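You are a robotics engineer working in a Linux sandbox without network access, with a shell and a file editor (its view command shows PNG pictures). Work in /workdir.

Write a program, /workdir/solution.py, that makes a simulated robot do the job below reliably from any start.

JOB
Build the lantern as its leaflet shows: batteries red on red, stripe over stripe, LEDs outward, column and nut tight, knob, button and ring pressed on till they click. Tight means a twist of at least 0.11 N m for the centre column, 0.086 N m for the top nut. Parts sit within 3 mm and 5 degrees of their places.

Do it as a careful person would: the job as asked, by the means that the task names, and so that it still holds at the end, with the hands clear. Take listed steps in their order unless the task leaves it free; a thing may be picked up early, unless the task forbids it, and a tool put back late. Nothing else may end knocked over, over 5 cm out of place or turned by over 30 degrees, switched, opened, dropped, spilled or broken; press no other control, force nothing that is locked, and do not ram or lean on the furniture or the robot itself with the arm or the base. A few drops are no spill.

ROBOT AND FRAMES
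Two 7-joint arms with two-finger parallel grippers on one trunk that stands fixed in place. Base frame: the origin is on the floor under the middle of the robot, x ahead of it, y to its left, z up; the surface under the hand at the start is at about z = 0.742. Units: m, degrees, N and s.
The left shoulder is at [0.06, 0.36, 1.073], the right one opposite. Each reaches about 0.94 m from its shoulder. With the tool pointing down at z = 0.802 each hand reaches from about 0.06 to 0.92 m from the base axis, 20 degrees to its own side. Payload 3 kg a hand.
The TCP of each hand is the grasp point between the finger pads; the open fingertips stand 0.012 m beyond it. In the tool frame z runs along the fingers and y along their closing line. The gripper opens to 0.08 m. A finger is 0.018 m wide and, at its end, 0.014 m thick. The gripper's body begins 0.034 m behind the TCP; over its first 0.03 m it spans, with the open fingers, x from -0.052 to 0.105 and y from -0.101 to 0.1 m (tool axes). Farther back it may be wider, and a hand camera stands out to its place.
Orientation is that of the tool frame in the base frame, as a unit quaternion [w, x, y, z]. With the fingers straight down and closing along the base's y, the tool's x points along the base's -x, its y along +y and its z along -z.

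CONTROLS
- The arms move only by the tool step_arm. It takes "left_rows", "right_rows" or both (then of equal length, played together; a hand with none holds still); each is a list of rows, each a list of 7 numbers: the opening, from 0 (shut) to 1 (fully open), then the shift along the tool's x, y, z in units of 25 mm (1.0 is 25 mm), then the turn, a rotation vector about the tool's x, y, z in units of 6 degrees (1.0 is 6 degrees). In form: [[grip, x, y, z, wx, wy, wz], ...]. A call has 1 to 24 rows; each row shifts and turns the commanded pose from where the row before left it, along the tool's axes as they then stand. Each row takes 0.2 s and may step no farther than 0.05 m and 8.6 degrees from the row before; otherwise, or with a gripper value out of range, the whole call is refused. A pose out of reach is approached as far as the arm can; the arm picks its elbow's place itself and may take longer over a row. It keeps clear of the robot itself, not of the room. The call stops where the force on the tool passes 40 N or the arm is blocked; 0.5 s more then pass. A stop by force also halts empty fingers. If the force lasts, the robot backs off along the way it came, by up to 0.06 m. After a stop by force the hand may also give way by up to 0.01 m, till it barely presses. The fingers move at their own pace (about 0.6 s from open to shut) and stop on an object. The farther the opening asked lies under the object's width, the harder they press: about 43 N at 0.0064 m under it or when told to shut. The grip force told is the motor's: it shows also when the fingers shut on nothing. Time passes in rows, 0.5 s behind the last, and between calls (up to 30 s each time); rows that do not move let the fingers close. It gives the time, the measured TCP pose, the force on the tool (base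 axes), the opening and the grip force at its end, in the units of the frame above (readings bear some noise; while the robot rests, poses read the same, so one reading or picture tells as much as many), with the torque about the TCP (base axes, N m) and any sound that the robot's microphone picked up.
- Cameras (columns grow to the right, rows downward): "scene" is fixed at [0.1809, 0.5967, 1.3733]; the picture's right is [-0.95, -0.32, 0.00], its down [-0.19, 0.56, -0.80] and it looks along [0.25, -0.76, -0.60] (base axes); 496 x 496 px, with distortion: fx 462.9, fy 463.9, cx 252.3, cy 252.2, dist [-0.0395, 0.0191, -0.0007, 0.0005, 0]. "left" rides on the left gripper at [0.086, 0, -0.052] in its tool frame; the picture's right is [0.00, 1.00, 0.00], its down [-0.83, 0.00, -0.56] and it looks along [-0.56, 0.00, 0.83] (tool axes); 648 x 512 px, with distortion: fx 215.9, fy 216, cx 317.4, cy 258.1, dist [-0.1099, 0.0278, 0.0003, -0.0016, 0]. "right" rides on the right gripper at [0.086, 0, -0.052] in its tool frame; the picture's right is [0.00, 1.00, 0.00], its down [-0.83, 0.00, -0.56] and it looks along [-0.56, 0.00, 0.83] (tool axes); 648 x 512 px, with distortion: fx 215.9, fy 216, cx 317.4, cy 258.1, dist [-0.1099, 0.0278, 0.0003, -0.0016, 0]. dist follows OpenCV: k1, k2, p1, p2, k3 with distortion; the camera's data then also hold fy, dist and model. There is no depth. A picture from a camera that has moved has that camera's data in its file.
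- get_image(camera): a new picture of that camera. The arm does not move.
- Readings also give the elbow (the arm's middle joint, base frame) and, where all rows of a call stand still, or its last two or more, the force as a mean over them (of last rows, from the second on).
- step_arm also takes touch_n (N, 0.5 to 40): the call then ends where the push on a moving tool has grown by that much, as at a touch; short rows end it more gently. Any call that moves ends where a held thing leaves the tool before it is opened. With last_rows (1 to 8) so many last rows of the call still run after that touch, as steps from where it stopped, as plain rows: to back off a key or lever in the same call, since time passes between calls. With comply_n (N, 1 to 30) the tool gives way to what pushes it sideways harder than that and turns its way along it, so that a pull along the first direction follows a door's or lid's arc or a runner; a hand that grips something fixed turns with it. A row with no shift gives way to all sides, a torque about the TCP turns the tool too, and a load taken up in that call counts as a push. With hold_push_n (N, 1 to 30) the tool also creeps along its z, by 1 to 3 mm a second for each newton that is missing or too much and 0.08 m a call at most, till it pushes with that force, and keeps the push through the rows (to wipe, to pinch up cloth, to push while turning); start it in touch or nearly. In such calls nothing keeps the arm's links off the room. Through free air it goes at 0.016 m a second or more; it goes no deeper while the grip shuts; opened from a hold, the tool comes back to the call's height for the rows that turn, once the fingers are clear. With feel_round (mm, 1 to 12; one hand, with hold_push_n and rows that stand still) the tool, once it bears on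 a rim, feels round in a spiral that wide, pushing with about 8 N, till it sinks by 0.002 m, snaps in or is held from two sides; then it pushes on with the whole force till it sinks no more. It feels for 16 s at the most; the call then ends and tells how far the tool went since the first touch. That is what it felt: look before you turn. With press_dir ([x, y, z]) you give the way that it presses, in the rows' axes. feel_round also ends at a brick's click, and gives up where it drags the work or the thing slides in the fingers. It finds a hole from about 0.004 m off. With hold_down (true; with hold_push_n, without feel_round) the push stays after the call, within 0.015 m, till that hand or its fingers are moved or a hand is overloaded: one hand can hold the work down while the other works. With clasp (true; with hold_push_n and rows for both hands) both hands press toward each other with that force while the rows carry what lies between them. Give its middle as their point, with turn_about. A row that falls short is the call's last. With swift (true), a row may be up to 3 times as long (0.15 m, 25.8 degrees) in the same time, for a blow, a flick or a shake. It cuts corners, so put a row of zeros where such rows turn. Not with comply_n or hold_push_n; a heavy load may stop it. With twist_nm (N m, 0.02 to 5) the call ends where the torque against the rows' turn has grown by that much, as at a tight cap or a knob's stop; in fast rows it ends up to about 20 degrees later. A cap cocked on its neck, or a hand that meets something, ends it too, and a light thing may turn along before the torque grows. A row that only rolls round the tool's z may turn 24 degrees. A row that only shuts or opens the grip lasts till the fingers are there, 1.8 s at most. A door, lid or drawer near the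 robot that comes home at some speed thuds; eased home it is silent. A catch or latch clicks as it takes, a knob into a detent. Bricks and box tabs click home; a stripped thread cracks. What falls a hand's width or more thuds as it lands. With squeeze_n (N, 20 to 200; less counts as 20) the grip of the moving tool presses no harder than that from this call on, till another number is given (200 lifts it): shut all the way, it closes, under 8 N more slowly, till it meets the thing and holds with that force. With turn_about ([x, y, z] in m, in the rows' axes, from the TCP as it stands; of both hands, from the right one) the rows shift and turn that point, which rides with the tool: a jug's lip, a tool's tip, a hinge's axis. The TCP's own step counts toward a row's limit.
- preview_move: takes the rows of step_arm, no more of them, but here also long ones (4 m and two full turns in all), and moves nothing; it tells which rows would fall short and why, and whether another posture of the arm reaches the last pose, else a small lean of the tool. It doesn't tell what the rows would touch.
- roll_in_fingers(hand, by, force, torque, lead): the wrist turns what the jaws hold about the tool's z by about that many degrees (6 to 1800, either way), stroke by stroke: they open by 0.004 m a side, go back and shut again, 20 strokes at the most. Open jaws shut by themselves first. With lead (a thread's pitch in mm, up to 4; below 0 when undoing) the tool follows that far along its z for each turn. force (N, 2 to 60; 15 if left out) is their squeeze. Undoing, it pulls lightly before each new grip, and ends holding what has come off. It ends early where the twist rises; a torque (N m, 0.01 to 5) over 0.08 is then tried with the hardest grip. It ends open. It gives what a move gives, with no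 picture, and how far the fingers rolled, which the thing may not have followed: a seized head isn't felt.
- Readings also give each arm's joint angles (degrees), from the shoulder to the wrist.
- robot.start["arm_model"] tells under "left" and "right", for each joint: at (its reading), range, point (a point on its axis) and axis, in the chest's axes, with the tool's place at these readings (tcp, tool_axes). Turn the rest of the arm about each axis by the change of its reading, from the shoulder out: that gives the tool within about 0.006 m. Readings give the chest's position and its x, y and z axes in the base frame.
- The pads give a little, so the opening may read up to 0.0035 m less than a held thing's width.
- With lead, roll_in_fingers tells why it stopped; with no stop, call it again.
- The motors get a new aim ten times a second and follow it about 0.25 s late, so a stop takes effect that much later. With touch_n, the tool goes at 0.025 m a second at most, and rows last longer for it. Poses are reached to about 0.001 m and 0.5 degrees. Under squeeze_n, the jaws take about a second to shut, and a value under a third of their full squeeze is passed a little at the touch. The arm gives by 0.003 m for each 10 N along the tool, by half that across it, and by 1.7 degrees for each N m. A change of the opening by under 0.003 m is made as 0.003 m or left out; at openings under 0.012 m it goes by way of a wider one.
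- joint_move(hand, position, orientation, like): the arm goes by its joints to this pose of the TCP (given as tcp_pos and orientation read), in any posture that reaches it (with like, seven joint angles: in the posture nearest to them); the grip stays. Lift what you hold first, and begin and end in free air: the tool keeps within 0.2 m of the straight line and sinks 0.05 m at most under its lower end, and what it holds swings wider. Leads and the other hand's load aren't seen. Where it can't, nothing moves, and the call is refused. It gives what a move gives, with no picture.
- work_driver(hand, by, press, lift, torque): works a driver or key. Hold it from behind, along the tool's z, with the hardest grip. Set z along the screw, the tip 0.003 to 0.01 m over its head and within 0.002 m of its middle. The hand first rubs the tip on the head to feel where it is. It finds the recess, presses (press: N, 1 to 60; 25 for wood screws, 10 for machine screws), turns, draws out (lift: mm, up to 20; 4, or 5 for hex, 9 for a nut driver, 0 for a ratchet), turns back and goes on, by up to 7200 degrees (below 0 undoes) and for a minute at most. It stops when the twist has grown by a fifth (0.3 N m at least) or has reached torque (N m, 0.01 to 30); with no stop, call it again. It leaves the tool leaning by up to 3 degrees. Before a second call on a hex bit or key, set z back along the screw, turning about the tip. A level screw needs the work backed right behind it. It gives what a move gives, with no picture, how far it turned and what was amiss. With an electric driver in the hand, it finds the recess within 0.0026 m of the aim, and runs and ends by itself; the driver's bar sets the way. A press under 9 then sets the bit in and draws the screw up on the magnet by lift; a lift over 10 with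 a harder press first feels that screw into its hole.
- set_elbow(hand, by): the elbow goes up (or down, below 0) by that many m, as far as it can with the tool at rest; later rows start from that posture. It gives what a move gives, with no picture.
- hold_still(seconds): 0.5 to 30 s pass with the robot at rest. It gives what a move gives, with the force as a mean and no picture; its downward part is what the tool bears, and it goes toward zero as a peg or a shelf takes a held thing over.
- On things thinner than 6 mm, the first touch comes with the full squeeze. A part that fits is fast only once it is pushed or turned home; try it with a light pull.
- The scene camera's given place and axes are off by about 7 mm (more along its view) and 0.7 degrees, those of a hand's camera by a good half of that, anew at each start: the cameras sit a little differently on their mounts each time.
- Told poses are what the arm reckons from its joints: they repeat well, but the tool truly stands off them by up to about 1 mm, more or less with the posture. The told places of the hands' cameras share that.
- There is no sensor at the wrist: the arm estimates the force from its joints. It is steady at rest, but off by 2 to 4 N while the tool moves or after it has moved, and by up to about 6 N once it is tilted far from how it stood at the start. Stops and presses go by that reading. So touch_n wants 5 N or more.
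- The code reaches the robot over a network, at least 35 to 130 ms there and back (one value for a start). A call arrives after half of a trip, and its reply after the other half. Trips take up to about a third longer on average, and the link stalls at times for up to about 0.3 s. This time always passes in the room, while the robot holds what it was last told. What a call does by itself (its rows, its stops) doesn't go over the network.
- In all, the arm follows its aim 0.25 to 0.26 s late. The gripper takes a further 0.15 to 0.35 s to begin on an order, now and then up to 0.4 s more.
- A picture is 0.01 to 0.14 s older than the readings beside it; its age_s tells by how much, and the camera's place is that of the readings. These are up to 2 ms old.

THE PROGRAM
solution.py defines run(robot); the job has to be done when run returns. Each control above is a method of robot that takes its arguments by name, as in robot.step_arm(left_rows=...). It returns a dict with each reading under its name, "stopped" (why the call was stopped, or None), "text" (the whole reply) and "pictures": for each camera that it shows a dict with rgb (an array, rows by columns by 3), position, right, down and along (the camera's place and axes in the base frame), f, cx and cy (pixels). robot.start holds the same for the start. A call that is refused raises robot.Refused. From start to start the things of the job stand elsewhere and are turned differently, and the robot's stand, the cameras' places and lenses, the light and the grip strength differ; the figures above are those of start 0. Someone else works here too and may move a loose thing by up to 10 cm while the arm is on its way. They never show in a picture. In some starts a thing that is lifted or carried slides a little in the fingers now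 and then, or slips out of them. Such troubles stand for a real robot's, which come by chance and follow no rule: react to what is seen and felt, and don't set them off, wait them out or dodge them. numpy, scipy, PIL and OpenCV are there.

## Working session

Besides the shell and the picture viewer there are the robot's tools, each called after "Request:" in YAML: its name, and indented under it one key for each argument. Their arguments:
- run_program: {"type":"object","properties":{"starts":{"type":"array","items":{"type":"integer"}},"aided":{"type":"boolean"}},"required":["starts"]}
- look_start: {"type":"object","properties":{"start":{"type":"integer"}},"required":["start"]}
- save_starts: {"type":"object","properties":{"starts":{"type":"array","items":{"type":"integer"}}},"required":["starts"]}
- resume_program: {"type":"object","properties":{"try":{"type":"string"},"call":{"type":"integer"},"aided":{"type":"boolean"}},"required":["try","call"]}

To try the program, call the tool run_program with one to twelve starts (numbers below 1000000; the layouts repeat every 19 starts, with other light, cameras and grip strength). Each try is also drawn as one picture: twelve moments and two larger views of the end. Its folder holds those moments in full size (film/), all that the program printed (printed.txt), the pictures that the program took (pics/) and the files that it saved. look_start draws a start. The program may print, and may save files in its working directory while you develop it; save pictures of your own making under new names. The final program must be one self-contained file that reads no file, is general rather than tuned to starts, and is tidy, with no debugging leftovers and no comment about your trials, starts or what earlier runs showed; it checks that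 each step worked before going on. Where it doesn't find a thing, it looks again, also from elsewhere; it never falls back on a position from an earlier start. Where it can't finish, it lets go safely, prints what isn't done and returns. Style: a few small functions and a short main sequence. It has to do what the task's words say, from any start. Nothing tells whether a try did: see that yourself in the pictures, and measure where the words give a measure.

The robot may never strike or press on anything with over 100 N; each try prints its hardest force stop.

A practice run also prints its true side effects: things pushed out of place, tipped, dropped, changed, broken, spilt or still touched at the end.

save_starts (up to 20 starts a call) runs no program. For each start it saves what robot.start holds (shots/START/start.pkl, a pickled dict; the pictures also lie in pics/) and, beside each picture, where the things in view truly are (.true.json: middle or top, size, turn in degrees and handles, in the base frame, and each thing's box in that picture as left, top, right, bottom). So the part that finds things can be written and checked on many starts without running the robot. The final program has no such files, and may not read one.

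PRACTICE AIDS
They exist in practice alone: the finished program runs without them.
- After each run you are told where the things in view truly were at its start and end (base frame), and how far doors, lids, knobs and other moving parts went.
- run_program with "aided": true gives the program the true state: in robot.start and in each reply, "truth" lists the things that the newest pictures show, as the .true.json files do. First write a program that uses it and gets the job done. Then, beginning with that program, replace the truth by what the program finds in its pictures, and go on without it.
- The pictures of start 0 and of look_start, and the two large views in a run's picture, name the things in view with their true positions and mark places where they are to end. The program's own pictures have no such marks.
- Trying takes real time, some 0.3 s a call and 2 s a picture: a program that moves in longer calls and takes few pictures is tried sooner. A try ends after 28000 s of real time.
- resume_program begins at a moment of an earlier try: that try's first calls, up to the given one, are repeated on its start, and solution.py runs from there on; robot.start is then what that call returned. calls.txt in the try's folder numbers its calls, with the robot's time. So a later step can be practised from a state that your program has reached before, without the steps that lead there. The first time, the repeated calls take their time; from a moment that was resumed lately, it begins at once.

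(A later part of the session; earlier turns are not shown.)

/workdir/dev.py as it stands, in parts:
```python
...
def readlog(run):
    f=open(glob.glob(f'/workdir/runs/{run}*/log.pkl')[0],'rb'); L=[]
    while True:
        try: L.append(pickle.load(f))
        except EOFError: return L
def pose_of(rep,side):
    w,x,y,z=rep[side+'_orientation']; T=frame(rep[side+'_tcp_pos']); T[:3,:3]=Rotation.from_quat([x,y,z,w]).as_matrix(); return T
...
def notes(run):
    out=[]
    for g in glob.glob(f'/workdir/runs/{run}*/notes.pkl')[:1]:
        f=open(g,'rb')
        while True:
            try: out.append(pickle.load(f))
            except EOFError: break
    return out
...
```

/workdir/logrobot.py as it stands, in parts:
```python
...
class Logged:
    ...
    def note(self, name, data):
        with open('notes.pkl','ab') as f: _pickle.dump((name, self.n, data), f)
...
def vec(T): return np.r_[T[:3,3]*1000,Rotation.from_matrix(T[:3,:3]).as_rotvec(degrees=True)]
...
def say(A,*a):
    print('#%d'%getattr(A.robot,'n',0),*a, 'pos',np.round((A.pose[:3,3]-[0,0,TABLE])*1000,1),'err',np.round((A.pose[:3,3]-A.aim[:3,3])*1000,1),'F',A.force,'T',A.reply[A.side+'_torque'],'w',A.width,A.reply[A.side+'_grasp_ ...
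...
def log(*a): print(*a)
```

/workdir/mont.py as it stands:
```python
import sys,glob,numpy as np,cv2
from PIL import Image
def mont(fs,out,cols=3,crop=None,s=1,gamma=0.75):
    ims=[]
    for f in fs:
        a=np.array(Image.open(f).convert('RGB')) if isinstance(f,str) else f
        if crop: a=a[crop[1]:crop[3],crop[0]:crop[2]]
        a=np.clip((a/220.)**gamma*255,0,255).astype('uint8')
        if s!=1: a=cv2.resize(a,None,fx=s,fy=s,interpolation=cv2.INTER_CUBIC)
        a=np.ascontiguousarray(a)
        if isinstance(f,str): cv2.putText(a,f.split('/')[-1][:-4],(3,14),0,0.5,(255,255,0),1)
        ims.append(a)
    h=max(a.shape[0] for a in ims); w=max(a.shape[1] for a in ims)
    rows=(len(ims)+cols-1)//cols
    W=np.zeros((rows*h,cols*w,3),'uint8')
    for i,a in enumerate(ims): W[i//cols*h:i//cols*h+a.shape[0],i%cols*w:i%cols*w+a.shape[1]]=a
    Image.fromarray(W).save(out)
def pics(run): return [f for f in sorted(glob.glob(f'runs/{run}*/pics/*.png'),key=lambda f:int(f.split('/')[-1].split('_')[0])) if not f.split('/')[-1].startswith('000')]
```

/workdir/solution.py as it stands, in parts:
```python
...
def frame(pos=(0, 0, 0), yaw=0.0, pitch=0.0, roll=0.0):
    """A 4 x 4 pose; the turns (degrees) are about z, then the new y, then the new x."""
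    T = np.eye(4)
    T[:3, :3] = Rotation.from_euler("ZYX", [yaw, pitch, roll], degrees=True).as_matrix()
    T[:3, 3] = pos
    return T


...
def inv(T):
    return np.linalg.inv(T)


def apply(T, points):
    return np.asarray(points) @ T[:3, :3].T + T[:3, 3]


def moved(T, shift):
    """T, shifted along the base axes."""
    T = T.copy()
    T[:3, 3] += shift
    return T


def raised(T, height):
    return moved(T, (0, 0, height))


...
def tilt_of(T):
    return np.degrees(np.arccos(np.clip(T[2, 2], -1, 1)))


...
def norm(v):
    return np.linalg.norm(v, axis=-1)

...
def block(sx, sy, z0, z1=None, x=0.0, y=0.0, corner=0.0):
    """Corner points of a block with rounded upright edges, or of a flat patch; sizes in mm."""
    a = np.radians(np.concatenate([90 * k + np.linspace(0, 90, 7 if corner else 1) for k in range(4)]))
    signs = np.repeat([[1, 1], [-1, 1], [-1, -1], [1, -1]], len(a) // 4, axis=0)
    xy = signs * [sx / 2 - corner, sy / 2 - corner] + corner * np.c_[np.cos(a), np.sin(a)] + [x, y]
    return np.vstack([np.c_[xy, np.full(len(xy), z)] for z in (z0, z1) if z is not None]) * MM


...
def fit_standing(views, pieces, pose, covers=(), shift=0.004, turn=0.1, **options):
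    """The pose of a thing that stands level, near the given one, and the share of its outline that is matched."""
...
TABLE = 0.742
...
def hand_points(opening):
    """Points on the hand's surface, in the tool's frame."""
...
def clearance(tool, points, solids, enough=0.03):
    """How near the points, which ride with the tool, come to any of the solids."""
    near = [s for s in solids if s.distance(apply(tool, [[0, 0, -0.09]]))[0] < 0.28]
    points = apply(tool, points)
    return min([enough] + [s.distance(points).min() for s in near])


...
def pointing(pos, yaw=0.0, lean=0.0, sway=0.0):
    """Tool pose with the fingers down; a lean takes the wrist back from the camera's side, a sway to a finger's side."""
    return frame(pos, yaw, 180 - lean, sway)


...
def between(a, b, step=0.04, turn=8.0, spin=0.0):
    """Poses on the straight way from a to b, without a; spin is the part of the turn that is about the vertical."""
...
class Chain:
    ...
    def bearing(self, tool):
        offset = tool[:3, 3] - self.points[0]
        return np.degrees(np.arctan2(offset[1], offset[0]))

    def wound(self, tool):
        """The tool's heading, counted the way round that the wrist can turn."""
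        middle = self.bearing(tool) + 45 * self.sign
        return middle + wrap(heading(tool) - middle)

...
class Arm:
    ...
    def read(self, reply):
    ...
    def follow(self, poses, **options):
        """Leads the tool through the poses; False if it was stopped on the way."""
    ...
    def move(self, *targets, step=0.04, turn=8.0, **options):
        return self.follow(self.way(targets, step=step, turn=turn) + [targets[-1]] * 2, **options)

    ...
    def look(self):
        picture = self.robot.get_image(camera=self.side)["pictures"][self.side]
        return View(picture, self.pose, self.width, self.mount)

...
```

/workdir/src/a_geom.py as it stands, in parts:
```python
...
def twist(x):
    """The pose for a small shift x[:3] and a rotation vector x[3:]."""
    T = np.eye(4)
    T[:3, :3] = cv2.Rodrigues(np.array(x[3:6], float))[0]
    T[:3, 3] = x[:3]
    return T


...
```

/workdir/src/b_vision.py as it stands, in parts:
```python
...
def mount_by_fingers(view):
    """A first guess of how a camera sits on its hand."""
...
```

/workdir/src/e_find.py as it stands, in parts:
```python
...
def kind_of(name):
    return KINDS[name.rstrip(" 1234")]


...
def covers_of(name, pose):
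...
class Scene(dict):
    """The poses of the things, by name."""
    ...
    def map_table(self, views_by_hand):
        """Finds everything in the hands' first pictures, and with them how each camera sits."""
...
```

```bash
cd /workdir && cat > src/f_skills.py <<'E'
# ---------------------------------------------------------------- handling things

class Trouble(Exception):
    """A step did not work."""


SURVEY = {"left": [(0.72, 0.16, -20), (0.52, -0.05, -80), (0.50, 0.22, 0)],
          "right": [(0.50, -0.37, 0), (0.72, -0.37, 20), (0.55, -0.10, 80)]}


def body_points(name):
    bodies = [(*body, 0, 0, 0)[:7] for body in kind_of(name).body]
    return np.vstack([block(sx, sy, z, None, x, y, corner) for sx, sy, z0, z1, corner, x, y in bodies
                      for z in np.linspace(z0, z1, int((z1 - z0) / 12) + 2)])


class Bench:
    """The two arms and what is known of the table."""

    def __init__(self, robot):
        self.robot = robot
        self.arms = [Arm(robot, "left"), Arm(robot, "right")]
        self.scene = Scene()
        self.built = {}
        self.held = {}

    def survey(self):
        views = []
        for arm in self.arms[::-1]:
            arm.move(raised(arm.aim, max(0, 1.05 - arm.aim[2, 3])), arm.home)
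        for arm in self.arms:
            views.append([])
            for x, y, yaw in SURVEY[arm.side]:
                arm.move(pointing((x, y, 1.045), yaw, -15))
                views[-1].append(arm.look())
            arm.move(arm.home)
            mount = mount_by_fingers(views[-1][0])
            for view in views[-1]:
                view.mount = mount
        self.scene.map_table(views)
        for arm, own in zip(self.arms, views):
            arm.mount = own[0].mount

    def shape(self, arm, opening=None):
        """Points on the hand and on what it holds, in the tool's frame."""
        load = [apply(hold, body_points(name)) for name, (owner, hold) in self.held.items() if owner is arm]
        return np.vstack([hand_points(round(arm.opening if opening is None else opening, 3))] + load)

    def travel(self, arm, goal, gap=0.015):
        """Takes the tool to the goal over the lowest clear way, with the other arm out of it."""
        for other in self.arms:
            if other is not arm and norm(other.aim[:3, 3] - other.home[:3, 3]) > 0.01 and goal is not arm.home:
                self.travel(other, other.home)
        points, solids = self.shape(arm), self.scene.solids(*self.held)
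        for rise in np.arange(0, 0.3, 0.02):
            height = min(max(arm.aim[2, 3], goal[2, 3]), min(arm.aim[2, 3], goal[2, 3]) + 0.1) + rise
            ends = [raised(end, max(0, height - end[2, 3])) for end in (arm.aim, goal)]
            least = min([gap] + [clearance(raised(end, 0.3), points, solids) - 0.002 for end in ends])
            for inward in (0, 0.08):
                vias = [moved(end, (0, inward, 0)) for end in ends if inward and end[1, 3] < -0.38]
                stops = [ends[0]] + ([moved(end, (0, inward * (end[1, 3] < -0.38), 0)) for end in ends] if vias else []) + [ends[1]]
                way = [pose for a, b in zip(stops, stops[1:])
                       for pose in between(a, b, 0.015, 6, arm.chain.wound(b) - arm.chain.wound(a))]
                if all(clearance(pose, points, solids) >= least for pose in [ends[0]] + way):
                    if not arm.move(*stops, goal):
                        raise Trouble("the arm was stopped on its way")
                    return
        raise Trouble("no clear way")

    def comfort(self, arm, tool, opening, solids):
        """1 or more where the hand has room and the arm is at ease, below 0 where it cannot go."""
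        room = min(clearance(raised(tool, up), hand_points(round(opening, 3)), solids) for up in (0, 0.03))
        if room < 0:
            return -1 + room
        ease = min(arm.chain.ease(raised(tool, up)) for up in (0, 0.08))
        natural = 1 - abs(arm.chain.wound(tool) - arm.chain.bearing(tool)) / 180
        return min(room / 0.008, ease / 20, 1) + 0.1 * min(room / 0.03, 1) + 0.1 * min(ease / 45, 1) + 0.1 * natural

    def plan(self, name, grips, opening, target, turns, spin=(0,), without=(), arms=None):
        """The arm, the grip and the turn at the target that suit best."""
        here, there = self.scene.solids(name), self.scene.solids(name, *without)
        options = []
        for arm in arms or self.arms:
            for grip in grips:
                pick = max(((self.comfort(arm, self.scene[name] @ frame(yaw=a) @ grip, opening, here), a) for a in spin))
                place = max(((self.comfort(arm, target @ frame(yaw=a) @ grip, opening, there), a) for a in turns))
                score = min(pick[0], place[0]) + 0.1 * max(pick[0], place[0]) - 0.002 * (180 - tilt_of(grip))
                options.append((score, arm, grip, pick[1], place[1]))
        best = max(options, key=lambda option: option[0])
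        log("plan", name, best[1].side, round(best[0], 2), vec(best[2]), best[3:])
        return best[1:]

    def set_lantern(self, pose):
        for name, place in self.built.items():
            self.scene[name] = pose @ place

    def settle(self, arm, goal, step=0.04):
        """Goes to the goal and takes out what the joints fall short by."""
        arm.move(goal, step=step)
        for _ in range(2):
            if norm(goal[:3, 3] - arm.pose[:3, 3]) > 0.00025:
                arm.move(goal @ inv(arm.pose) @ arm.aim)

    def probe(self, arm, shift, force=6.0, step=0.002):
        """Goes slowly by the shift until the tool is pushed back by the force; tells if it was."""
        return not arm.follow(between(arm.aim, moved(arm.aim, shift), step), touch_n=force)
E
cat > harness.py <<'E'
STATE = None
def save_state(B, label):
    B.robot.note('state', dict(label=label, scene=dict(B.scene), built=B.built, held={k:(a.side,h) for k,(a,h) in B.held.items()},
        arms=[dict(mount=a.mount, aim=a.aim, opening=a.opening) for a in B.arms], extra=getattr(B,'extra',{}),
        start={k:B.robot.start[k] for k in ('arm_model','chest position')}, n=B.robot.n))
    B.robot.note('mounts', {a.side:a.mount for a in B.arms})
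    print('== state', label, 'call', B.robot.n)
def begin(robot):
    robot = Logged(robot)
    if STATE is None:
        B = Bench(robot); B.extra = {}; B.survey(); save_state(B, 'survey'); return B
    S = _pickle.loads(bytes.fromhex(STATE))
    robot.start = {**S['start'], **robot.start}; robot.n = S['n']
    if 'left_tcp_pos' not in robot.start: robot.start.update(robot.hold_still(seconds=0.5))
    B = Bench(robot); B.scene.update(S['scene']); B.built = S['built']; B.extra = S['extra']
    for a, d in zip(B.arms, S['arms']): a.__dict__.update(d)
    B.held = {k: ([a for a in B.arms if a.side == s][0], h) for k, (s, h) in S['held'].items()}
    B.robot.note('mounts', {a.side:a.mount for a in B.arms})
    return B
def tell(B, *names):
    rep = B.robot.get_image(camera='scene')
    for t in rep.get('truth', []):
        if any(n in t['name'] for n in names): print('   truth', t['name'], t['centre'], 'yaw', t['yaw'], 'tilt', t['tilt'], 'z', [round((z-TABLE)*1000) for z in t['foot_top_z']])
E
cat > mk.py <<'E'
"""mk.py exp.py [run label]: builds solution.py, from a saved state if given"""
import sys,glob,pickle
src=''.join(open(f).read()+'\n' for f in sorted(glob.glob('/workdir/src/[a-y]_*.py')))
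src+=open('/workdir/logrobot.py').read()+open('/workdir/harness.py').read()
if len(sys.argv)>2:
    d=glob.glob(f'/workdir/runs/{sys.argv[2]}*')[0]
    f=open(d+'/notes.pkl','rb'); found=None
    while True:
        try: name,n,data=pickle.load(f)
        except EOFError: break
        if name=='state' and data['label']==sys.argv[3]: found=data
    src+='STATE = %r\n'%pickle.dumps(found).hex()
    print('resume',d.split('/')[-1],'call',found['n'])
src+=open(sys.argv[1]).read()
compile(src,'solution.py','exec')
open('/workdir/solution.py','w').write(src)
E
cat > explib.py <<'E'
def refit(B, name, views, covers=None, **kw):
    pose, share = fit_standing(views, kind_of(name).looks, B.scene[name], B.scene.covers(name) if covers is None else covers, **kw)
    log('refit', name, vec(inv(B.scene[name]) @ pose), round(share, 2))
    return pose
def take(B, name, arm, grip, opening, hover=0.05, squeeze=200, lift=0.06, fitit=True):
    arm.opening = opening
    B.travel(arm, raised(B.scene[name] @ grip, hover))
    v = arm.look()
    if fitit: B.scene[name] = refit(B, name, [v])
    goal = B.scene[name] @ grip
    B.settle(arm, raised(goal, 0.035))
    hit = B.probe(arm, (0, 0, -0.035), 8, 0.0025)
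    B.settle(arm, goal)
    say(arm, 'down', hit, 'off', vec(inv(goal) @ arm.pose))
    arm.grip(0, squeeze_n=squeeze); say(arm, 'grip')
    B.held[name] = (arm, inv(arm.pose) @ B.scene[name])
    arm.move(raised(arm.aim, lift), step=0.01); say(arm, 'lifted')
    arm.look()
def lantern_look(B, arm, ref):
    v = arm.look()
    covers = [c for n, (a, h) in B.held.items() for c in covers_of(n, a.pose @ h)]
    covers += B.scene.covers(*B.held, 'base', 'deck', *([] if ref == 'base' else ['battery 1', 'battery 2']))
    looks = KINDS[ref].looks
    pose, share = fit_standing([v], looks, B.scene[ref], covers)
    log('lantern', ref, vec(inv(B.scene[ref]) @ pose), round(share, 2))
    B.set_lantern(pose @ inv(B.built[ref]))
def release(B, name, arm, place, opening, up=0.05):
    arm.grip(opening); say(arm, 'opened')
    B.held.pop(name); B.built[name] = place; B.set_lantern(B.scene['base'])
    arm.move(raised(arm.aim, up), step=0.01); arm.aim = arm.pose
E
cat > e1.py <<'E'
def run(robot):
    B = begin(robot); B.built['base'] = np.eye(4)
    for name, y in (('battery 1', 0.0193), ('battery 2', -0.0193)):
        place = frame((0, y, 0.004))
        grips = [pointing((0, 0, 0.030), yaw) for yaw in (90, -90)]
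        arm, grip, _, _ = B.plan(name, grips, 0.08, B.scene['base'] @ place, (0,), without=('base',))
        take(B, name, arm, grip, 0.08)
        goal = lambda: B.scene['base'] @ place @ inv(B.held[name][1])
        B.travel(arm, raised(goal(), 0.05))
        lantern_look(B, arm, 'base')
        B.settle(arm, raised(goal(), 0.02)); say(arm, 'over', vec(inv(goal()) @ arm.pose))
        hit = B.probe(arm, (0, 0, -0.026), 6, 0.0015); say(arm, 'in', hit, vec(inv(goal()) @ arm.pose))
        arm.follow([arm.aim] * 3); say(arm, 'rest', vec(inv(goal()) @ arm.pose))
        release(B, name, arm, place, 0.08)
        arm.look(); tell(B, 'battery', 'base'); save_state(B, name)
    name = 'deck'; place = frame((0, 0, 0.0105))
    grips = [pointing((0, 0, 0.050), yaw) for yaw in (90, -90)]
    arm, grip, _, _ = B.plan(name, grips, 0.07, B.scene['base'] @ place, (0,), without=('base',))
    take(B, name, arm, grip, 0.07)
    goal = lambda: B.scene['base'] @ place @ inv(B.held[name][1])
    B.travel(arm, raised(goal(), 0.06) @ frame((0.06, 0, 0)) @ frame((-0.12, 0, 0)))
    lantern_look(B, arm, 'base')
    B.travel(arm, raised(goal(), 0.06)); save_state(B, 'deck over')
    B.settle(arm, raised(goal(), 0.03)); say(arm, 'over', vec(inv(goal()) @ arm.pose))
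    hit = B.probe(arm, (0, 0, -0.04), 6, 0.0015); say(arm, 'in', hit, vec(inv(goal()) @ arm.pose))
    arm.follow([arm.aim] * 3); say(arm, 'rest', vec(inv(goal()) @ arm.pose))
    release(B, name, arm, place, 0.07)
    arm.look(); tell(B, 'deck', 'base'); save_state(B, name)
E
sed -i 's|^src+=open(sys.argv\[1\]).read()|src+=open("/workdir/explib.py").read()+open(sys.argv[1]).read()|' mk.py && python3 mk.py e1.py
```

```text
(no output)
```

Request:
run_program:
  starts: [17]
  aided: true

```text
start 17: the program ran to its end; ended at 170 s after 90 calls; force stops 0; side effects: none; picture: runs/011_start17/film.png
truly, at the start (base frame, m): lantern base middle [0.517, -0.094, 0.752], turned 40.0 degrees; battery middle [0.698, 0.176, 0.759], turned -100.0 degrees; battery middle [0.492, -0.22, 0.759], turned 138.0 degrees; lantern deck middle [0.481, 0.153, 0.768], turned 136.0 degrees; led board middle [0.641, 0.268, 0.783], turned -90.0 degrees; led board middle [0.639, 0.226, 0.783], turned -90.0 degrees; led board middle [0.639, 0.184, 0.783], turned -90.0 degrees; led board middle [0.639, 0.142, 0.783], turned -90.0 degrees; guard rod middle [0.665, -0.21, 0.794], turned -90.0 degrees; guard rod middle [0.665, -0.252, 0.794], turned -90.0 degrees; guard rod middle [0.665, -0.294, 0.794], turned -90.0 degrees; guard rod middle [0.665, -0.336, 0.794], turned -90.0 degrees; board retainer middle [0.367, -0.21, 0.749], turned 106.0 degrees; clear globe middle [0.607, -0.413, 0.788], turned 100.0 degrees; lantern hood middle [0.403, -0.413, 0.756], turned 104.0 degrees; dimmer knob middle [0.693, 0.03, 0.749], turned 35.0 degrees
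truly, at the end (base frame, m): lantern base middle [0.517, -0.094, 0.752], turned 40.0 degrees; battery middle [0.53, -0.109, 0.764], turned 40.0 degrees; battery middle [0.505, -0.079, 0.765], turned 40.0 degrees; lantern deck middle [0.518, -0.094, 0.778], turned 40.0 degrees; led board middle [0.641, 0.268, 0.783], turned -90.0 degrees; led board middle [0.639, 0.226, 0.783], turned -90.0 degrees; led board middle [0.639, 0.184, 0.783], turned -90.0 degrees; led board middle [0.639, 0.142, 0.783], turned -90.0 degrees; guard rod middle [0.665, -0.21, 0.794], turned -90.0 degrees; guard rod middle [0.665, -0.252, 0.794], turned -90.0 degrees; guard rod middle [0.665, -0.294, 0.794], turned -90.0 degrees; guard rod middle [0.665, -0.336, 0.794], turned -90.0 degrees; board retainer middle [0.367, -0.21, 0.749], turned 106.0 degrees; clear globe middle [0.607, -0.413, 0.788], turned 100.0 degrees; lantern hood middle [0.403, -0.413, 0.756], turned 104.0 degrees; dimmer knob middle [0.693, 0.03, 0.749], turned 35.0 degrees
23, -0.11, 0.16] w 0.0648 27.9 
lantern base [ 0.05  0.45  0.    0.    0.   -0.16] 0.88
#58 over [  0.36  -0.24 -19.8    0.12  -0.11  -0.11] pos [ 529.8 -108.6   53.2] err [ 0.1 -0.4  0.9] F [ 0.5  1.9 -2.1] T [-0.31, 0.08, 0.23] w 0.0648 28.2 
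#59 in True [-0.1   0.12 -1.2   0.02 -0.07 -0.01] pos [ 529.2 -108.4   34.6] err [0. 0. 0.] F [0.8 0.2 1. ] T [-0.13, -0.16, 0.18] w 0.0648 28.5 ["stopped in row 17 (left hand): the force on the tool changed by as much as was asked; the commanded pose now lies on the row's line, as far along as the tool got"]
#60 rest [-0.1   0.12 -1.2   0.02 -0.07 -0.01] pos [ 529.2 -108.4   34.6] err [0. 0. 0.] F [0.7 0.4 1.2] T [-0.13, -0.17, 0.19] w 0.0648 27.8 
#61 opened pos [ 529.2 -108.4   34.6] err [0. 0. 0.] F [0.5 0.4 1.2] T [-0.08, -0.2, 0.2] w 0.0796 0.1 
   truth lantern base [0.517, -0.094, 0.752] yaw 40.0 tilt 0 z [0, 20]
   truth battery [0.53, -0.109, 0.764] yaw 40.0 tilt 0 z [5, 40]
   truth battery [0.505, -0.079, 0.765] yaw 40.0 tilt 0 z [5, 40]
== state battery 2 call 64
plan deck right 1.22 [  0.     0.    50.   127.28 127.28  -0.  ] (0, 0)
refit deck [-0.46 -0.7   0.    0.    0.   -0.1 ] 0.89
#75 down False off [ 0.07  0.01  0.2   0.02  0.26 -0.15] pos [480.6 152.7  49.8] err [-0.7  0.9  1.9] F [-1.2 -0.9  0.6] T [0.0, -0.05, 0.08] w 0.0699 0.2 
#76 grip pos [480.6 152.7  49.8] err [-0.7  0.9  1.9] F [-1.3 -0.9  0.8] T [0.03, -0.06, 0.09] w 0.0507 28.4 
#77 lifted pos [480.9 152.7 109.8] err [-0.4  0.9  1.9] F [-1.7 -2.3  0.3] T [0.1, -0.15, -0.01] w 0.0507 28.1 
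lantern base [0.39 0.05 0.   0.   0.   0.18] 0.93
== state deck over call 81
#84 over [ -0.42   0.37 -29.6    0.24  -0.25   0.08] pos [517.9 -93.6  89.9] err [-0.5  1.1  1.2] F [-0.8  0.  -0.1] T [0.06, -0.13, -0.11] w 0.0507 27.7 
#85 in True [-0.43  0.22  0.5  -0.02  0.   -0.02] pos [517.7 -93.6  59.8] err [0. 0. 0.] F [-2.  -0.7  1.4] T [0.04, -0.16, -0.04] w 0.0507 28.1 ["stopped in row 23 (right hand): the force on the tool changed by as much as was asked; the commanded pose now lies on the row's line, as far along as the tool got"]
#86 rest [-0.43  0.22  0.5  -0.02  0.   -0.02] pos [517.7 -93.6  59.8] err [0. 0. 0.] F [-1.9 -0.5  1.3] T [0.03, -0.16, -0.02] w 0.0507 27.6 
#87 opened pos [517.7 -93.7  59.8] err [ 0.  -0.1  0. ] F [-1.9 -0.4  1.3] T [0.03, -0.15, -0.03] w 0.0697 0.1 
   truth lantern base [0.517, -0.094, 0.752] yaw 40.0 tilt 0 z [0, 20]
   truth lantern deck [0.518, -0.094, 0.778] yaw 40.0 tilt 0 z [10, 62]
== state deck call 90
```

```bash
cd /workdir && sed -n 15,45p runs/011_start17/printed.txt | cut -c1-260 && python3 -c "
from mont import *
p=pics('011'); print(len(p)); mont([f for f in p[6:] if 'scene' not in f][:12],'tmp/a.png',4,(100,60,540,460))"
```

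```text
find globe 0.65 [np.float64(0.04)] [ 607.39 -412.54    4.39]
== state survey call 16
plan battery 1 left 1.27 [   0.      0.     30.   -127.28  127.28    0.  ] (0, 0)
refit battery 1 [ 0.38  1.51  0.    0.    0.   -0.65] 0.48
#25 down False off [ 0.09  0.36  0.1   0.14 -0.31  0.17] pos [ 491.8 -220.3   29.9] err [ 0.9 -0.1  0.9] F [-0.2  1.8  0.2] T [-0.04, -0.04, 0.2] w 0.08 0.1 
#26 grip pos [ 491.8 -220.3   29.8] err [ 0.9 -0.1  0.8] F [0.6 0.6 0.4] T [0.06, 0.01, 0.2] w 0.0648 28.2 
#27 lifted pos [ 491.4 -220.2   89.8] err [ 0.5 -0.   0.8] F [ 0.1  0.1 -3.3] T [0.0, 0.05, 0.07] w 0.0648 27.8 
lantern base [-0.84 -1.3   0.    0.    0.    0.25] 0.86
#33 over [  0.32   0.09 -20.2   -0.22  -0.41  -0.  ] pos [504.8 -80.1  54. ] err [0.3 0.  1. ] F [-1.5  1.6  0. ] T [-0.2, -0.21, 0.04] w 0.0648 27.7 
#34 in True [-0.35  0.14 -1.4  -0.07 -0.35 -0.  ] pos [504.3 -79.5  35.2] err [0. 0. 0.] F [0.2 0.  0.2] T [-0.05, -0.01, 0.15] w 0.0648 27.6 ["stopped in row 18 (left hand): the force on the tool changed by as much as was asked; the commanded pose now lies on
#35 rest [-0.35  0.14 -1.4  -0.07 -0.35 -0.  ] pos [504.3 -79.5  35.2] err [0. 0. 0.] F [ 0.2 -0.3  0.1] T [0.03, -0.11, 0.14] w 0.0648 28.1 
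#36 opened pos [504.3 -79.5  35.2] err [0. 0. 0.] F [ 0.2 -0.4 -0.1] T [-0.01, -0.03, 0.15] w 0.0796 0.1 
   truth lantern base [0.517, -0.094, 0.752] yaw 40.0 tilt 0 z [0, 20]
   truth battery [0.698, 0.176, 0.759] yaw -100.0 tilt 0 z [0, 35]
   truth battery [0.505, -0.079, 0.765] yaw 40.0 tilt 0 z [5, 40]
== state battery 1 call 39
plan battery 2 left 1.23 [   0.      0.     30.   -127.28  127.28    0.  ] (0, 0)
refit battery 2 [-0.57  0.71  0.    0.    0.    0.24] 0.51
#49 down False off [-0.36 -0.02  0.5  -0.02 -0.23 -0.14] pos [698.4 176.1  29.5] err [ 1.3 -1.1 -0.5] F [ 1.  -0.2  0.3] T [-0.17, 0.14, 0.04] w 0.0796 0.1 
#50 grip pos [698.2 176.1  29.4] err [ 1.1 -1.1 -0.6] F [ 0.5  0.9 -1.6] T [-0.27, 0.09, 0.04] w 0.0648 27.9 
#51 lifted pos [698.2 176.3  89.6] err [ 1.1 -0.9 -0.4] F [ 0.3  1.6 -2.7] T [-0.23, -0.11, 0.16] w 0.0648 27.9 
lantern base [ 0.05  0.45  0.    0.    0.   -0.16] 0.88
#58 over [  0.36  -0.24 -19.8    0.12  -0.11  -0.11] pos [ 529.8 -108.6   53.2] err [ 0.1 -0.4  0.9] F [ 0.5  1.9 -2.1] T [-0.31, 0.08, 0.23] w 0.0648 28.2 
#59 in True [-0.1   0.12 -1.2   0.02 -0.07 -0.01] pos [ 529.2 -108.4   34.6] err [0. 0. 0.] F [0.8 0.2 1. ] T [-0.13, -0.16, 0.18] w 0.0648 28.5 ["stopped in row 17 (left hand): the force on the tool changed by as much as was asked; the commanded pose now lies
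#60 rest [-0.1   0.12 -1.2   0.02 -0.07 -0.01] pos [ 529.2 -108.4   34.6] err [0. 0. 0.] F [0.7 0.4 1.2] T [-0.13, -0.17, 0.19] w 0.0648 27.8 
#61 opened pos [ 529.2 -108.4   34.6] err [0. 0. 0.] F [0.5 0.4 1.2] T [-0.08, -0.2, 0.2] w 0.0796 0.1 
   truth lantern base [0.517, -0.094, 0.752] yaw 40.0 tilt 0 z [0, 20]
   truth battery [0.53, -0.109, 0.764] yaw 40.0 tilt 0 z [5, 40]
   truth battery [0.505, -0.079, 0.765] yaw 40.0 tilt 0 z [5, 40]
== state battery 2 call 64
plan deck right 1.22 [  0.     0.    50.   127.28 127.28  -0.  ] (0, 0)
21
```

View /workdir/tmp/a.png

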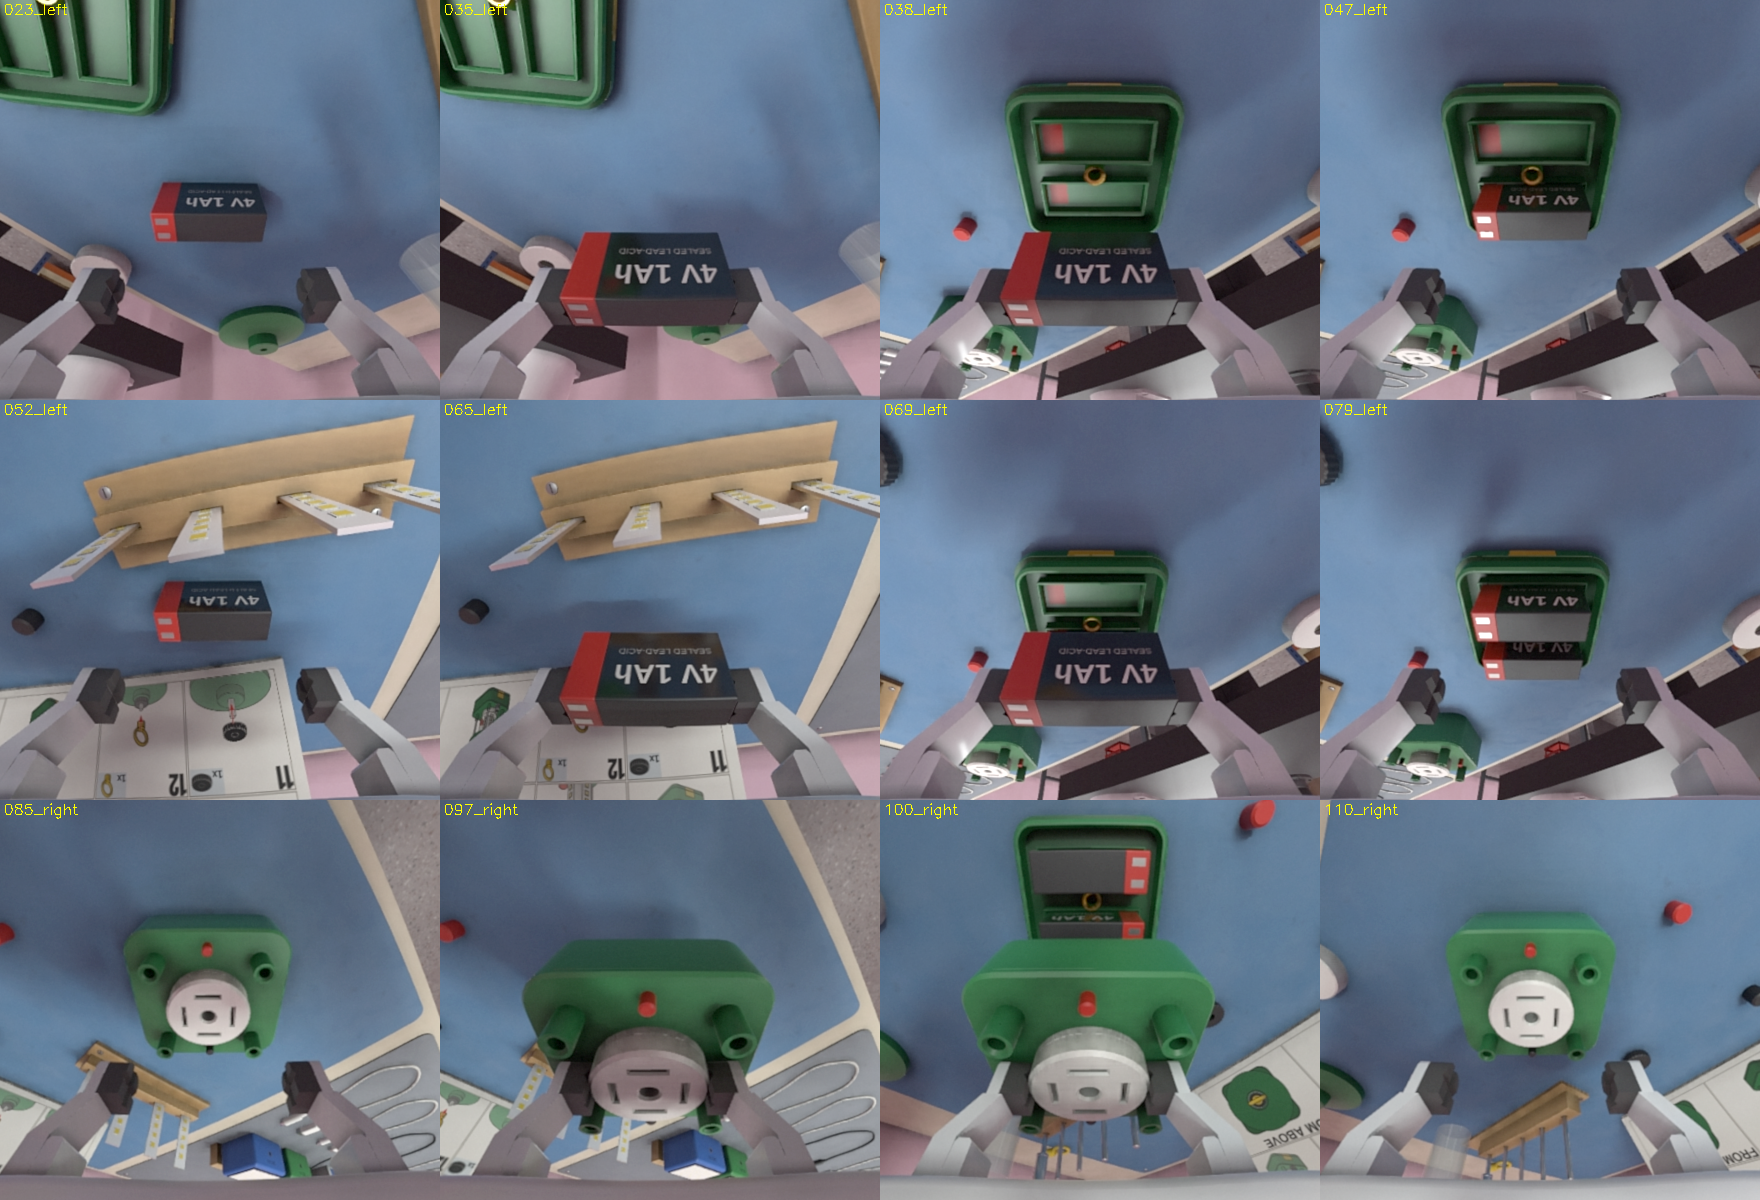

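```bash
cd /workdir && cat > trace.py <<'E'
from dev import *
L=readlog(sys.argv[1]); a,b=int(sys.argv[2]),int(sys.argv[3])
n0=min([n for _,n,_ in notes(sys.argv[1])]+[0]) if 'arm_model' in L[0][2] and L[0][2].get('t',0)==0 else [n for _,n,_ in notes(sys.argv[1])][0]
aim={s:pose_of(L[0][2],s) for s in ('left','right')}; last=dict(aim); t=L[0][2]['t']
for i,(name,kw,rep) in enumerate(L[1:],n0+1):
    if name=='get_image': continue
    s='left' if 'left_rows' in kw or kw.get('hand')=='left' else 'right'
    old=aim[s]
    for r in kw.get(s+'_rows',[]): aim[s]=aim[s]@twist([*np.array(r[1:4])*0.025,*np.radians(np.array(r[4:])*6)])
    P=pose_of(rep,s)
    if a<=i<=b: print(i,name[:4],s[0],len(kw.get(s+'_rows',[])),{k:v for k,v in kw.items() if 'rows' not in k},'dt %.1f'%(rep['t']-t),'cmd',(aim[s]-old)[:3,3]*1000,'got',(P-last[s])[:3,3]*1000,'err',(P-aim[s])[:3,3]*1000,'F',rep[s+'_force'],'STOP' if rep['stopped'] else '')
    if rep['stopped'] or name!='step_arm': aim[s]=P
    last[s]=P; t=rep['t']
E
python3 trace.py 011 17 90
```

```text
17 step l 23 {} dt 16.2 cmd [ 162.76 -589.25 -308.  ] got [ 164.4 -588.8 -307.5] err [ 0.54 -0.15  0.3 ] F [-0.2, 2.1, -1.2] 
19 step l 3 {} dt 1.3 cmd [ -1.28  -0.87 -15.  ] got [ -0.7  -0.6 -14.6] err [1.12 0.12 0.7 ] F [0.1, 0.9, 0.2] 
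20 step l 3 {} dt 1.2 cmd [-1.13 -0.12 -0.7 ] got [-1.4 -0.3 -1.2] err [ 0.85 -0.06  0.2 ] F [-1.0, 0.8, 0.4] 
21 step l 3 {} dt 1.4 cmd [0.27 0.17 0.5 ] got [0.1 0.  0.1] err [ 0.68 -0.23 -0.2 ] F [0.6, 1.1, -1.0] 
22 step l 15 {'touch_n': 8} dt 3.6 cmd [ -0.   0. -35.] got [  0.    0.8 -33.7] err [0.68 0.57 1.1 ] F [-0.9, 1.9, 0.7] 
23 step l 3 {} dt 1.2 cmd [ 0.85 -0.06  0.2 ] got [ 0.9 -0.9  0. ] err [ 0.72 -0.28  0.9 ] F [-0.3, 1.4, -1.0] 
24 step l 3 {} dt 1.2 cmd [-0.73  0.28 -0.9 ] got [-0.9  0.6 -0.8] err [0.55 0.04 1.  ] F [-0.4, 1.3, -2.7] 
25 step l 3 {} dt 1.2 cmd [ 0.17 -0.33 -0.1 ] got [ 0.5 -0.5 -0.2] err [ 0.88 -0.13  0.9 ] F [-0.2, 1.8, 0.2] 
26 step l 1 {'squeeze_n': 200} dt 1.7 cmd [-0.  0.  0.] got [ 0.   0.  -0.1] err [ 0.88 -0.13  0.8 ] F [0.6, 0.6, 0.4] 
27 step l 9 {} dt 2.4 cmd [ 0.  0. 60.] got [-0.4  0.1 60. ] err [ 0.48 -0.03  0.8 ] F [0.1, 0.1, -3.3] 
29 step l 17 {} dt 4.2 cmd [ 13.59 142.08  -5.2 ] got [ 13.7 142.2  -4.9] err [0.59 0.09 1.1 ] F [1.1, 0.3, -0.7] 
31 step l 3 {} dt 1.3 cmd [  0.12  -1.59 -30.  ] got [ -0.6  -1.5 -30. ] err [-0.13  0.17  1.1 ] F [1.3, -0.6, -3.4] 
32 step l 3 {} dt 1.2 cmd [ 0.13 -0.17 -1.1 ] got [ 0.4  0.1 -1.4] err [0.14 0.45 0.8 ] F [1.0, -0.7, -2.0] 
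33 step l 3 {} dt 1.3 cmd [-0.27 -0.27  0.3 ] got [-0.1 -0.7  0.5] err [0.32 0.02 1.  ] F [-1.5, 1.6, 0.0] 
34 step l 18 {'touch_n': 6} dt 4.0 cmd [ -0.  -0. -26.] got [ -0.5   0.6 -18.8] err [-0.18  0.62  8.2 ] F [0.2, 0.0, 0.2] STOP
35 step l 3 {} dt 1.3 cmd [0. 0. 0.] got [0. 0. 0.] err [ 0. -0. -0.] F [0.2, -0.3, 0.1] 
36 step l 1 {} dt 1.0 cmd [0. 0. 0.] got [0. 0. 0.] err [ 0. -0. -0.] F [0.2, -0.4, -0.1] 
37 step l 8 {} dt 2.2 cmd [-0.  0. 50.] got [ 0.4  0.1 49.7] err [ 0.4  0.1 -0.3] F [-0.5, 0.1, -1.2] 
40 step l 24 {} dt 5.9 cmd [158.17 209.58   0.51] got [159.2 208.9  -0.8] err [ 1.43 -0.58 -1.61] F [0.6, -2.4, -1.2] 
41 step l 8 {} dt 2.2 cmd [34.39 45.57 -4.79] got [34.  45.6 -4.6] err [ 1.05 -0.55 -1.43] F [0.9, 0.1, -0.9] 
43 step l 3 {} dt 1.4 cmd [  0.81   0.47 -15.  ] got [  0.8  -0.1 -15.5] err [ 1.04 -1.12 -1.93] F [1.6, -0.4, -1.0] 
44 step l 3 {} dt 1.2 cmd [-0.67  1.17  1.  ] got [-0.2  1.2  1.3] err [ 1.51 -1.09 -1.63] F [0.6, 1.0, -0.1] 
45 step l 3 {} dt 1.2 cmd [-0.45 -0.01 -0.3 ] got [0. 0. 0.] err [ 1.96 -1.08 -1.33] F [0.6, 0.9, -0.2] 
46 step l 15 {'touch_n': 8} dt 3.6 cmd [  0.03   0.06 -35.  ] got [ -0.6   0.7 -35.1] err [ 1.33 -0.44 -1.43] F [0.0, -0.5, 2.2] 
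47 step l 3 {} dt 1.2 cmd [ 1.12 -1.16 -0.7 ] got [ 0.7 -1.7 -0.7] err [ 0.91 -0.98 -1.43] F [-1.6, 2.0, -0.5] 
48 step l 3 {} dt 1.2 cmd [-0.56  0.98  0.5 ] got [-0.2  0.9  1. ] err [ 1.27 -1.06 -0.93] F [-1.3, -0.9, -2.2] 
49 step l 3 {} dt 1.2 cmd [-0.36  0.08 -0.5 ] got [ 0.  0. -1.] err [ 1.63 -1.14 -1.43] F [1.0, -0.2, 0.3] 
50 step l 1 {'squeeze_n': 200} dt 1.9 cmd [ 0.  0. -0.] got [-0.2  0.  -0.1] err [ 1.43 -1.14 -1.53] F [0.5, 0.9, -1.6] 
51 step l 9 {} dt 2.5 cmd [-0.05 -0.11 60.  ] got [ 0.   0.2 60.2] err [ 1.48 -0.83 -1.33] F [0.3, 1.6, -2.7] 
53 step l 24 {} dt 5.7 cmd [-131.62 -224.77   39.48] got [-132.7 -223.9   41.1] err [0.4  0.04 0.29] F [1.1, 2.2, -2.8] 
54 step l 10 {} dt 2.6 cmd [-35.85 -61.2  -46.74] got [-36.7 -61.4 -46.4] err [-0.45 -0.17  0.63] F [-0.9, -0.4, -0.9] 
56 step l 3 {} dt 1.4 cmd [ -0.27   0.4  -30.  ] got [ -0.2   0.6 -29.7] err [-0.38  0.04  0.93] F [-1.5, 0.6, -2.0] 
57 step l 3 {} dt 1.3 cmd [ 0.76  0.02 -1.2 ] got [ 1.2 -0.2 -1.3] err [ 0.06 -0.18  0.83] F [0.4, 1.9, -2.3] 
58 step l 3 {} dt 1.2 cmd [-0.45  0.2   0.1 ] got [ 0.   0.  -0.1] err [ 0.51 -0.38  0.63] F [0.5, 1.9, -2.1] 
59 step l 18 {'touch_n': 6} dt 3.9 cmd [  0.02   0.05 -26.  ] got [ -0.6   0.2 -18.6] err [-0.11 -0.23  8.03] F [0.8, 0.2, 1.0] STOP
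60 step l 3 {} dt 1.2 cmd [ 0. -0.  0.] got [0. 0. 0.] err [0. 0. 0.] F [0.7, 0.4, 1.2] 
61 step l 1 {} dt 1.3 cmd [ 0. -0.  0.] got [0. 0. 0.] err [0. 0. 0.] F [0.5, 0.4, 1.2] 
62 step l 8 {} dt 2.2 cmd [ 0. -0. 50.] got [-0.1 -0.2 49.4] err [-0.1 -0.2 -0.6] F [-1.3, 0.7, -2.2] 
65 step l 24 {} dt 5.8 cmd [-144.18  346.57  247.72] got [-144.8  347.3  246.4] err [-0.72  0.53 -1.92] F [-0.8, 0.4, -1.8] 
66 step l 11 {} dt 2.8 cmd [-54.92 132.03  56.28] got [-55.9 131.9  56.3] err [-1.7  0.4 -1.9] F [-0.9, 0.4, -0.3] 
67 step r 21 {} dt 5.2 cmd [ 149.83  522.56 -288.  ] got [ 149.3  523.4 -285.7] err [-0.63  1.04  1.9 ] F [0.1, -2.9, 1.0] 
69 step r 3 {} dt 1.4 cmd [  0.82   0.18 -15.  ] got [  1.1   0.2 -15.4] err [-0.35  1.06  1.5 ] F [0.5, -3.2, 1.3] 
70 step r 3 {} dt 1.2 cmd [ 0.34 -1.06 -1.5 ] got [ 0.3 -1.1 -1.2] err [-0.39  1.02  1.8 ] F [0.2, -2.5, 2.4] 
71 step r 3 {} dt 1.2 cmd [ 0.06  0.04 -0.3 ] got [-0.2  0.2 -0.9] err [-0.65  1.18  1.2 ] F [-0.1, -2.1, 2.4] 
72 step r 15 {'touch_n': 8} dt 3.6 cmd [  0.   0. -35.] got [  0.5  -0.6 -34.8] err [-0.15  0.58  1.4 ] F [-0.7, -2.9, 1.0] 
73 step r 3 {} dt 1.3 cmd [-0.4   1.02  1.8 ] got [-0.6  1.3  2.9] err [-0.35  0.86  2.5 ] F [-0.2, -3.1, 1.8] 
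74 step r 3 {} dt 1.2 cmd [ 0.36 -0.87 -2.5 ] got [ 0.1 -0.8 -2.9] err [-0.61  0.93  2.1 ] F [-1.6, -1.6, 0.8] 
75 step r 3 {} dt 1.2 cmd [ 0.25 -0.07  0.4 ] got [ 0.2 -0.1  0.2] err [-0.65  0.89  1.89] F [-1.2, -0.9, 0.6] 
76 step r 1 {'squeeze_n': 200} dt 1.7 cmd [0. 0. 0.] got [0. 0. 0.] err [-0.65  0.89  1.89] F [-1.3, -0.9, 0.8] 
77 step r 9 {} dt 2.4 cmd [ 0.  0. 60.] got [ 0.3  0.  60. ] err [-0.35  0.89  1.89] F [-1.7, -2.3, 0.3] 
79 step r 17 {} dt 4.2 cmd [  74.39 -291.41   12.13] got [  74.  -291.    11.3] err [-0.74  1.3   1.07] F [-1.5, -1.8, -0.3] 
81 step r 6 {} dt 2.0 cmd [-38.38  46.18   0.27] got [-38.   45.7   0.6] err [-0.35  0.82  1.4 ] F [-0.6, -2.2, -1.9] 
82 step r 3 {} dt 1.2 cmd [ -0.  -0. -30.] got [ -0.7  -0.3 -30.1] err [-1.05  0.52  1.3 ] F [-0.8, -0.8, 0.5] 
83 step r 3 {} dt 1.2 cmd [ 1.06 -0.52 -1.3 ] got [ 1.   0.2 -1. ] err [-1.11  1.24  1.6 ] F [-0.7, -0.6, 0.3] 
84 step r 3 {} dt 1.2 cmd [ 0.06 -0.72 -0.29] got [ 0.7 -0.9 -0.7] err [-0.47  1.06  1.19] F [-0.8, 0.0, -0.1] 
85 step r 24 {'touch_n': 6} dt 5.3 cmd [ -0.     0.   -35.56] got [ -0.2   0.  -30.1] err [-0.67  1.06  6.64] F [-2.0, -0.7, 1.4] STOP
86 step r 3 {} dt 1.2 cmd [0. 0. 0.] got [0. 0. 0.] err [ 0. -0.  0.] F [-1.9, -0.5, 1.3] 
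87 step r 1 {} dt 1.2 cmd [0. 0. 0.] got [ 0.  -0.1  0. ] err [ 0.  -0.1  0. ] F [-1.9, -0.4, 1.3] 
88 step r 8 {} dt 2.2 cmd [ 0.  0. 50.] got [ 0.   0.2 50. ] err [-0.   0.1 -0. ] F [-0.3, -0.8, -0.3] 
```

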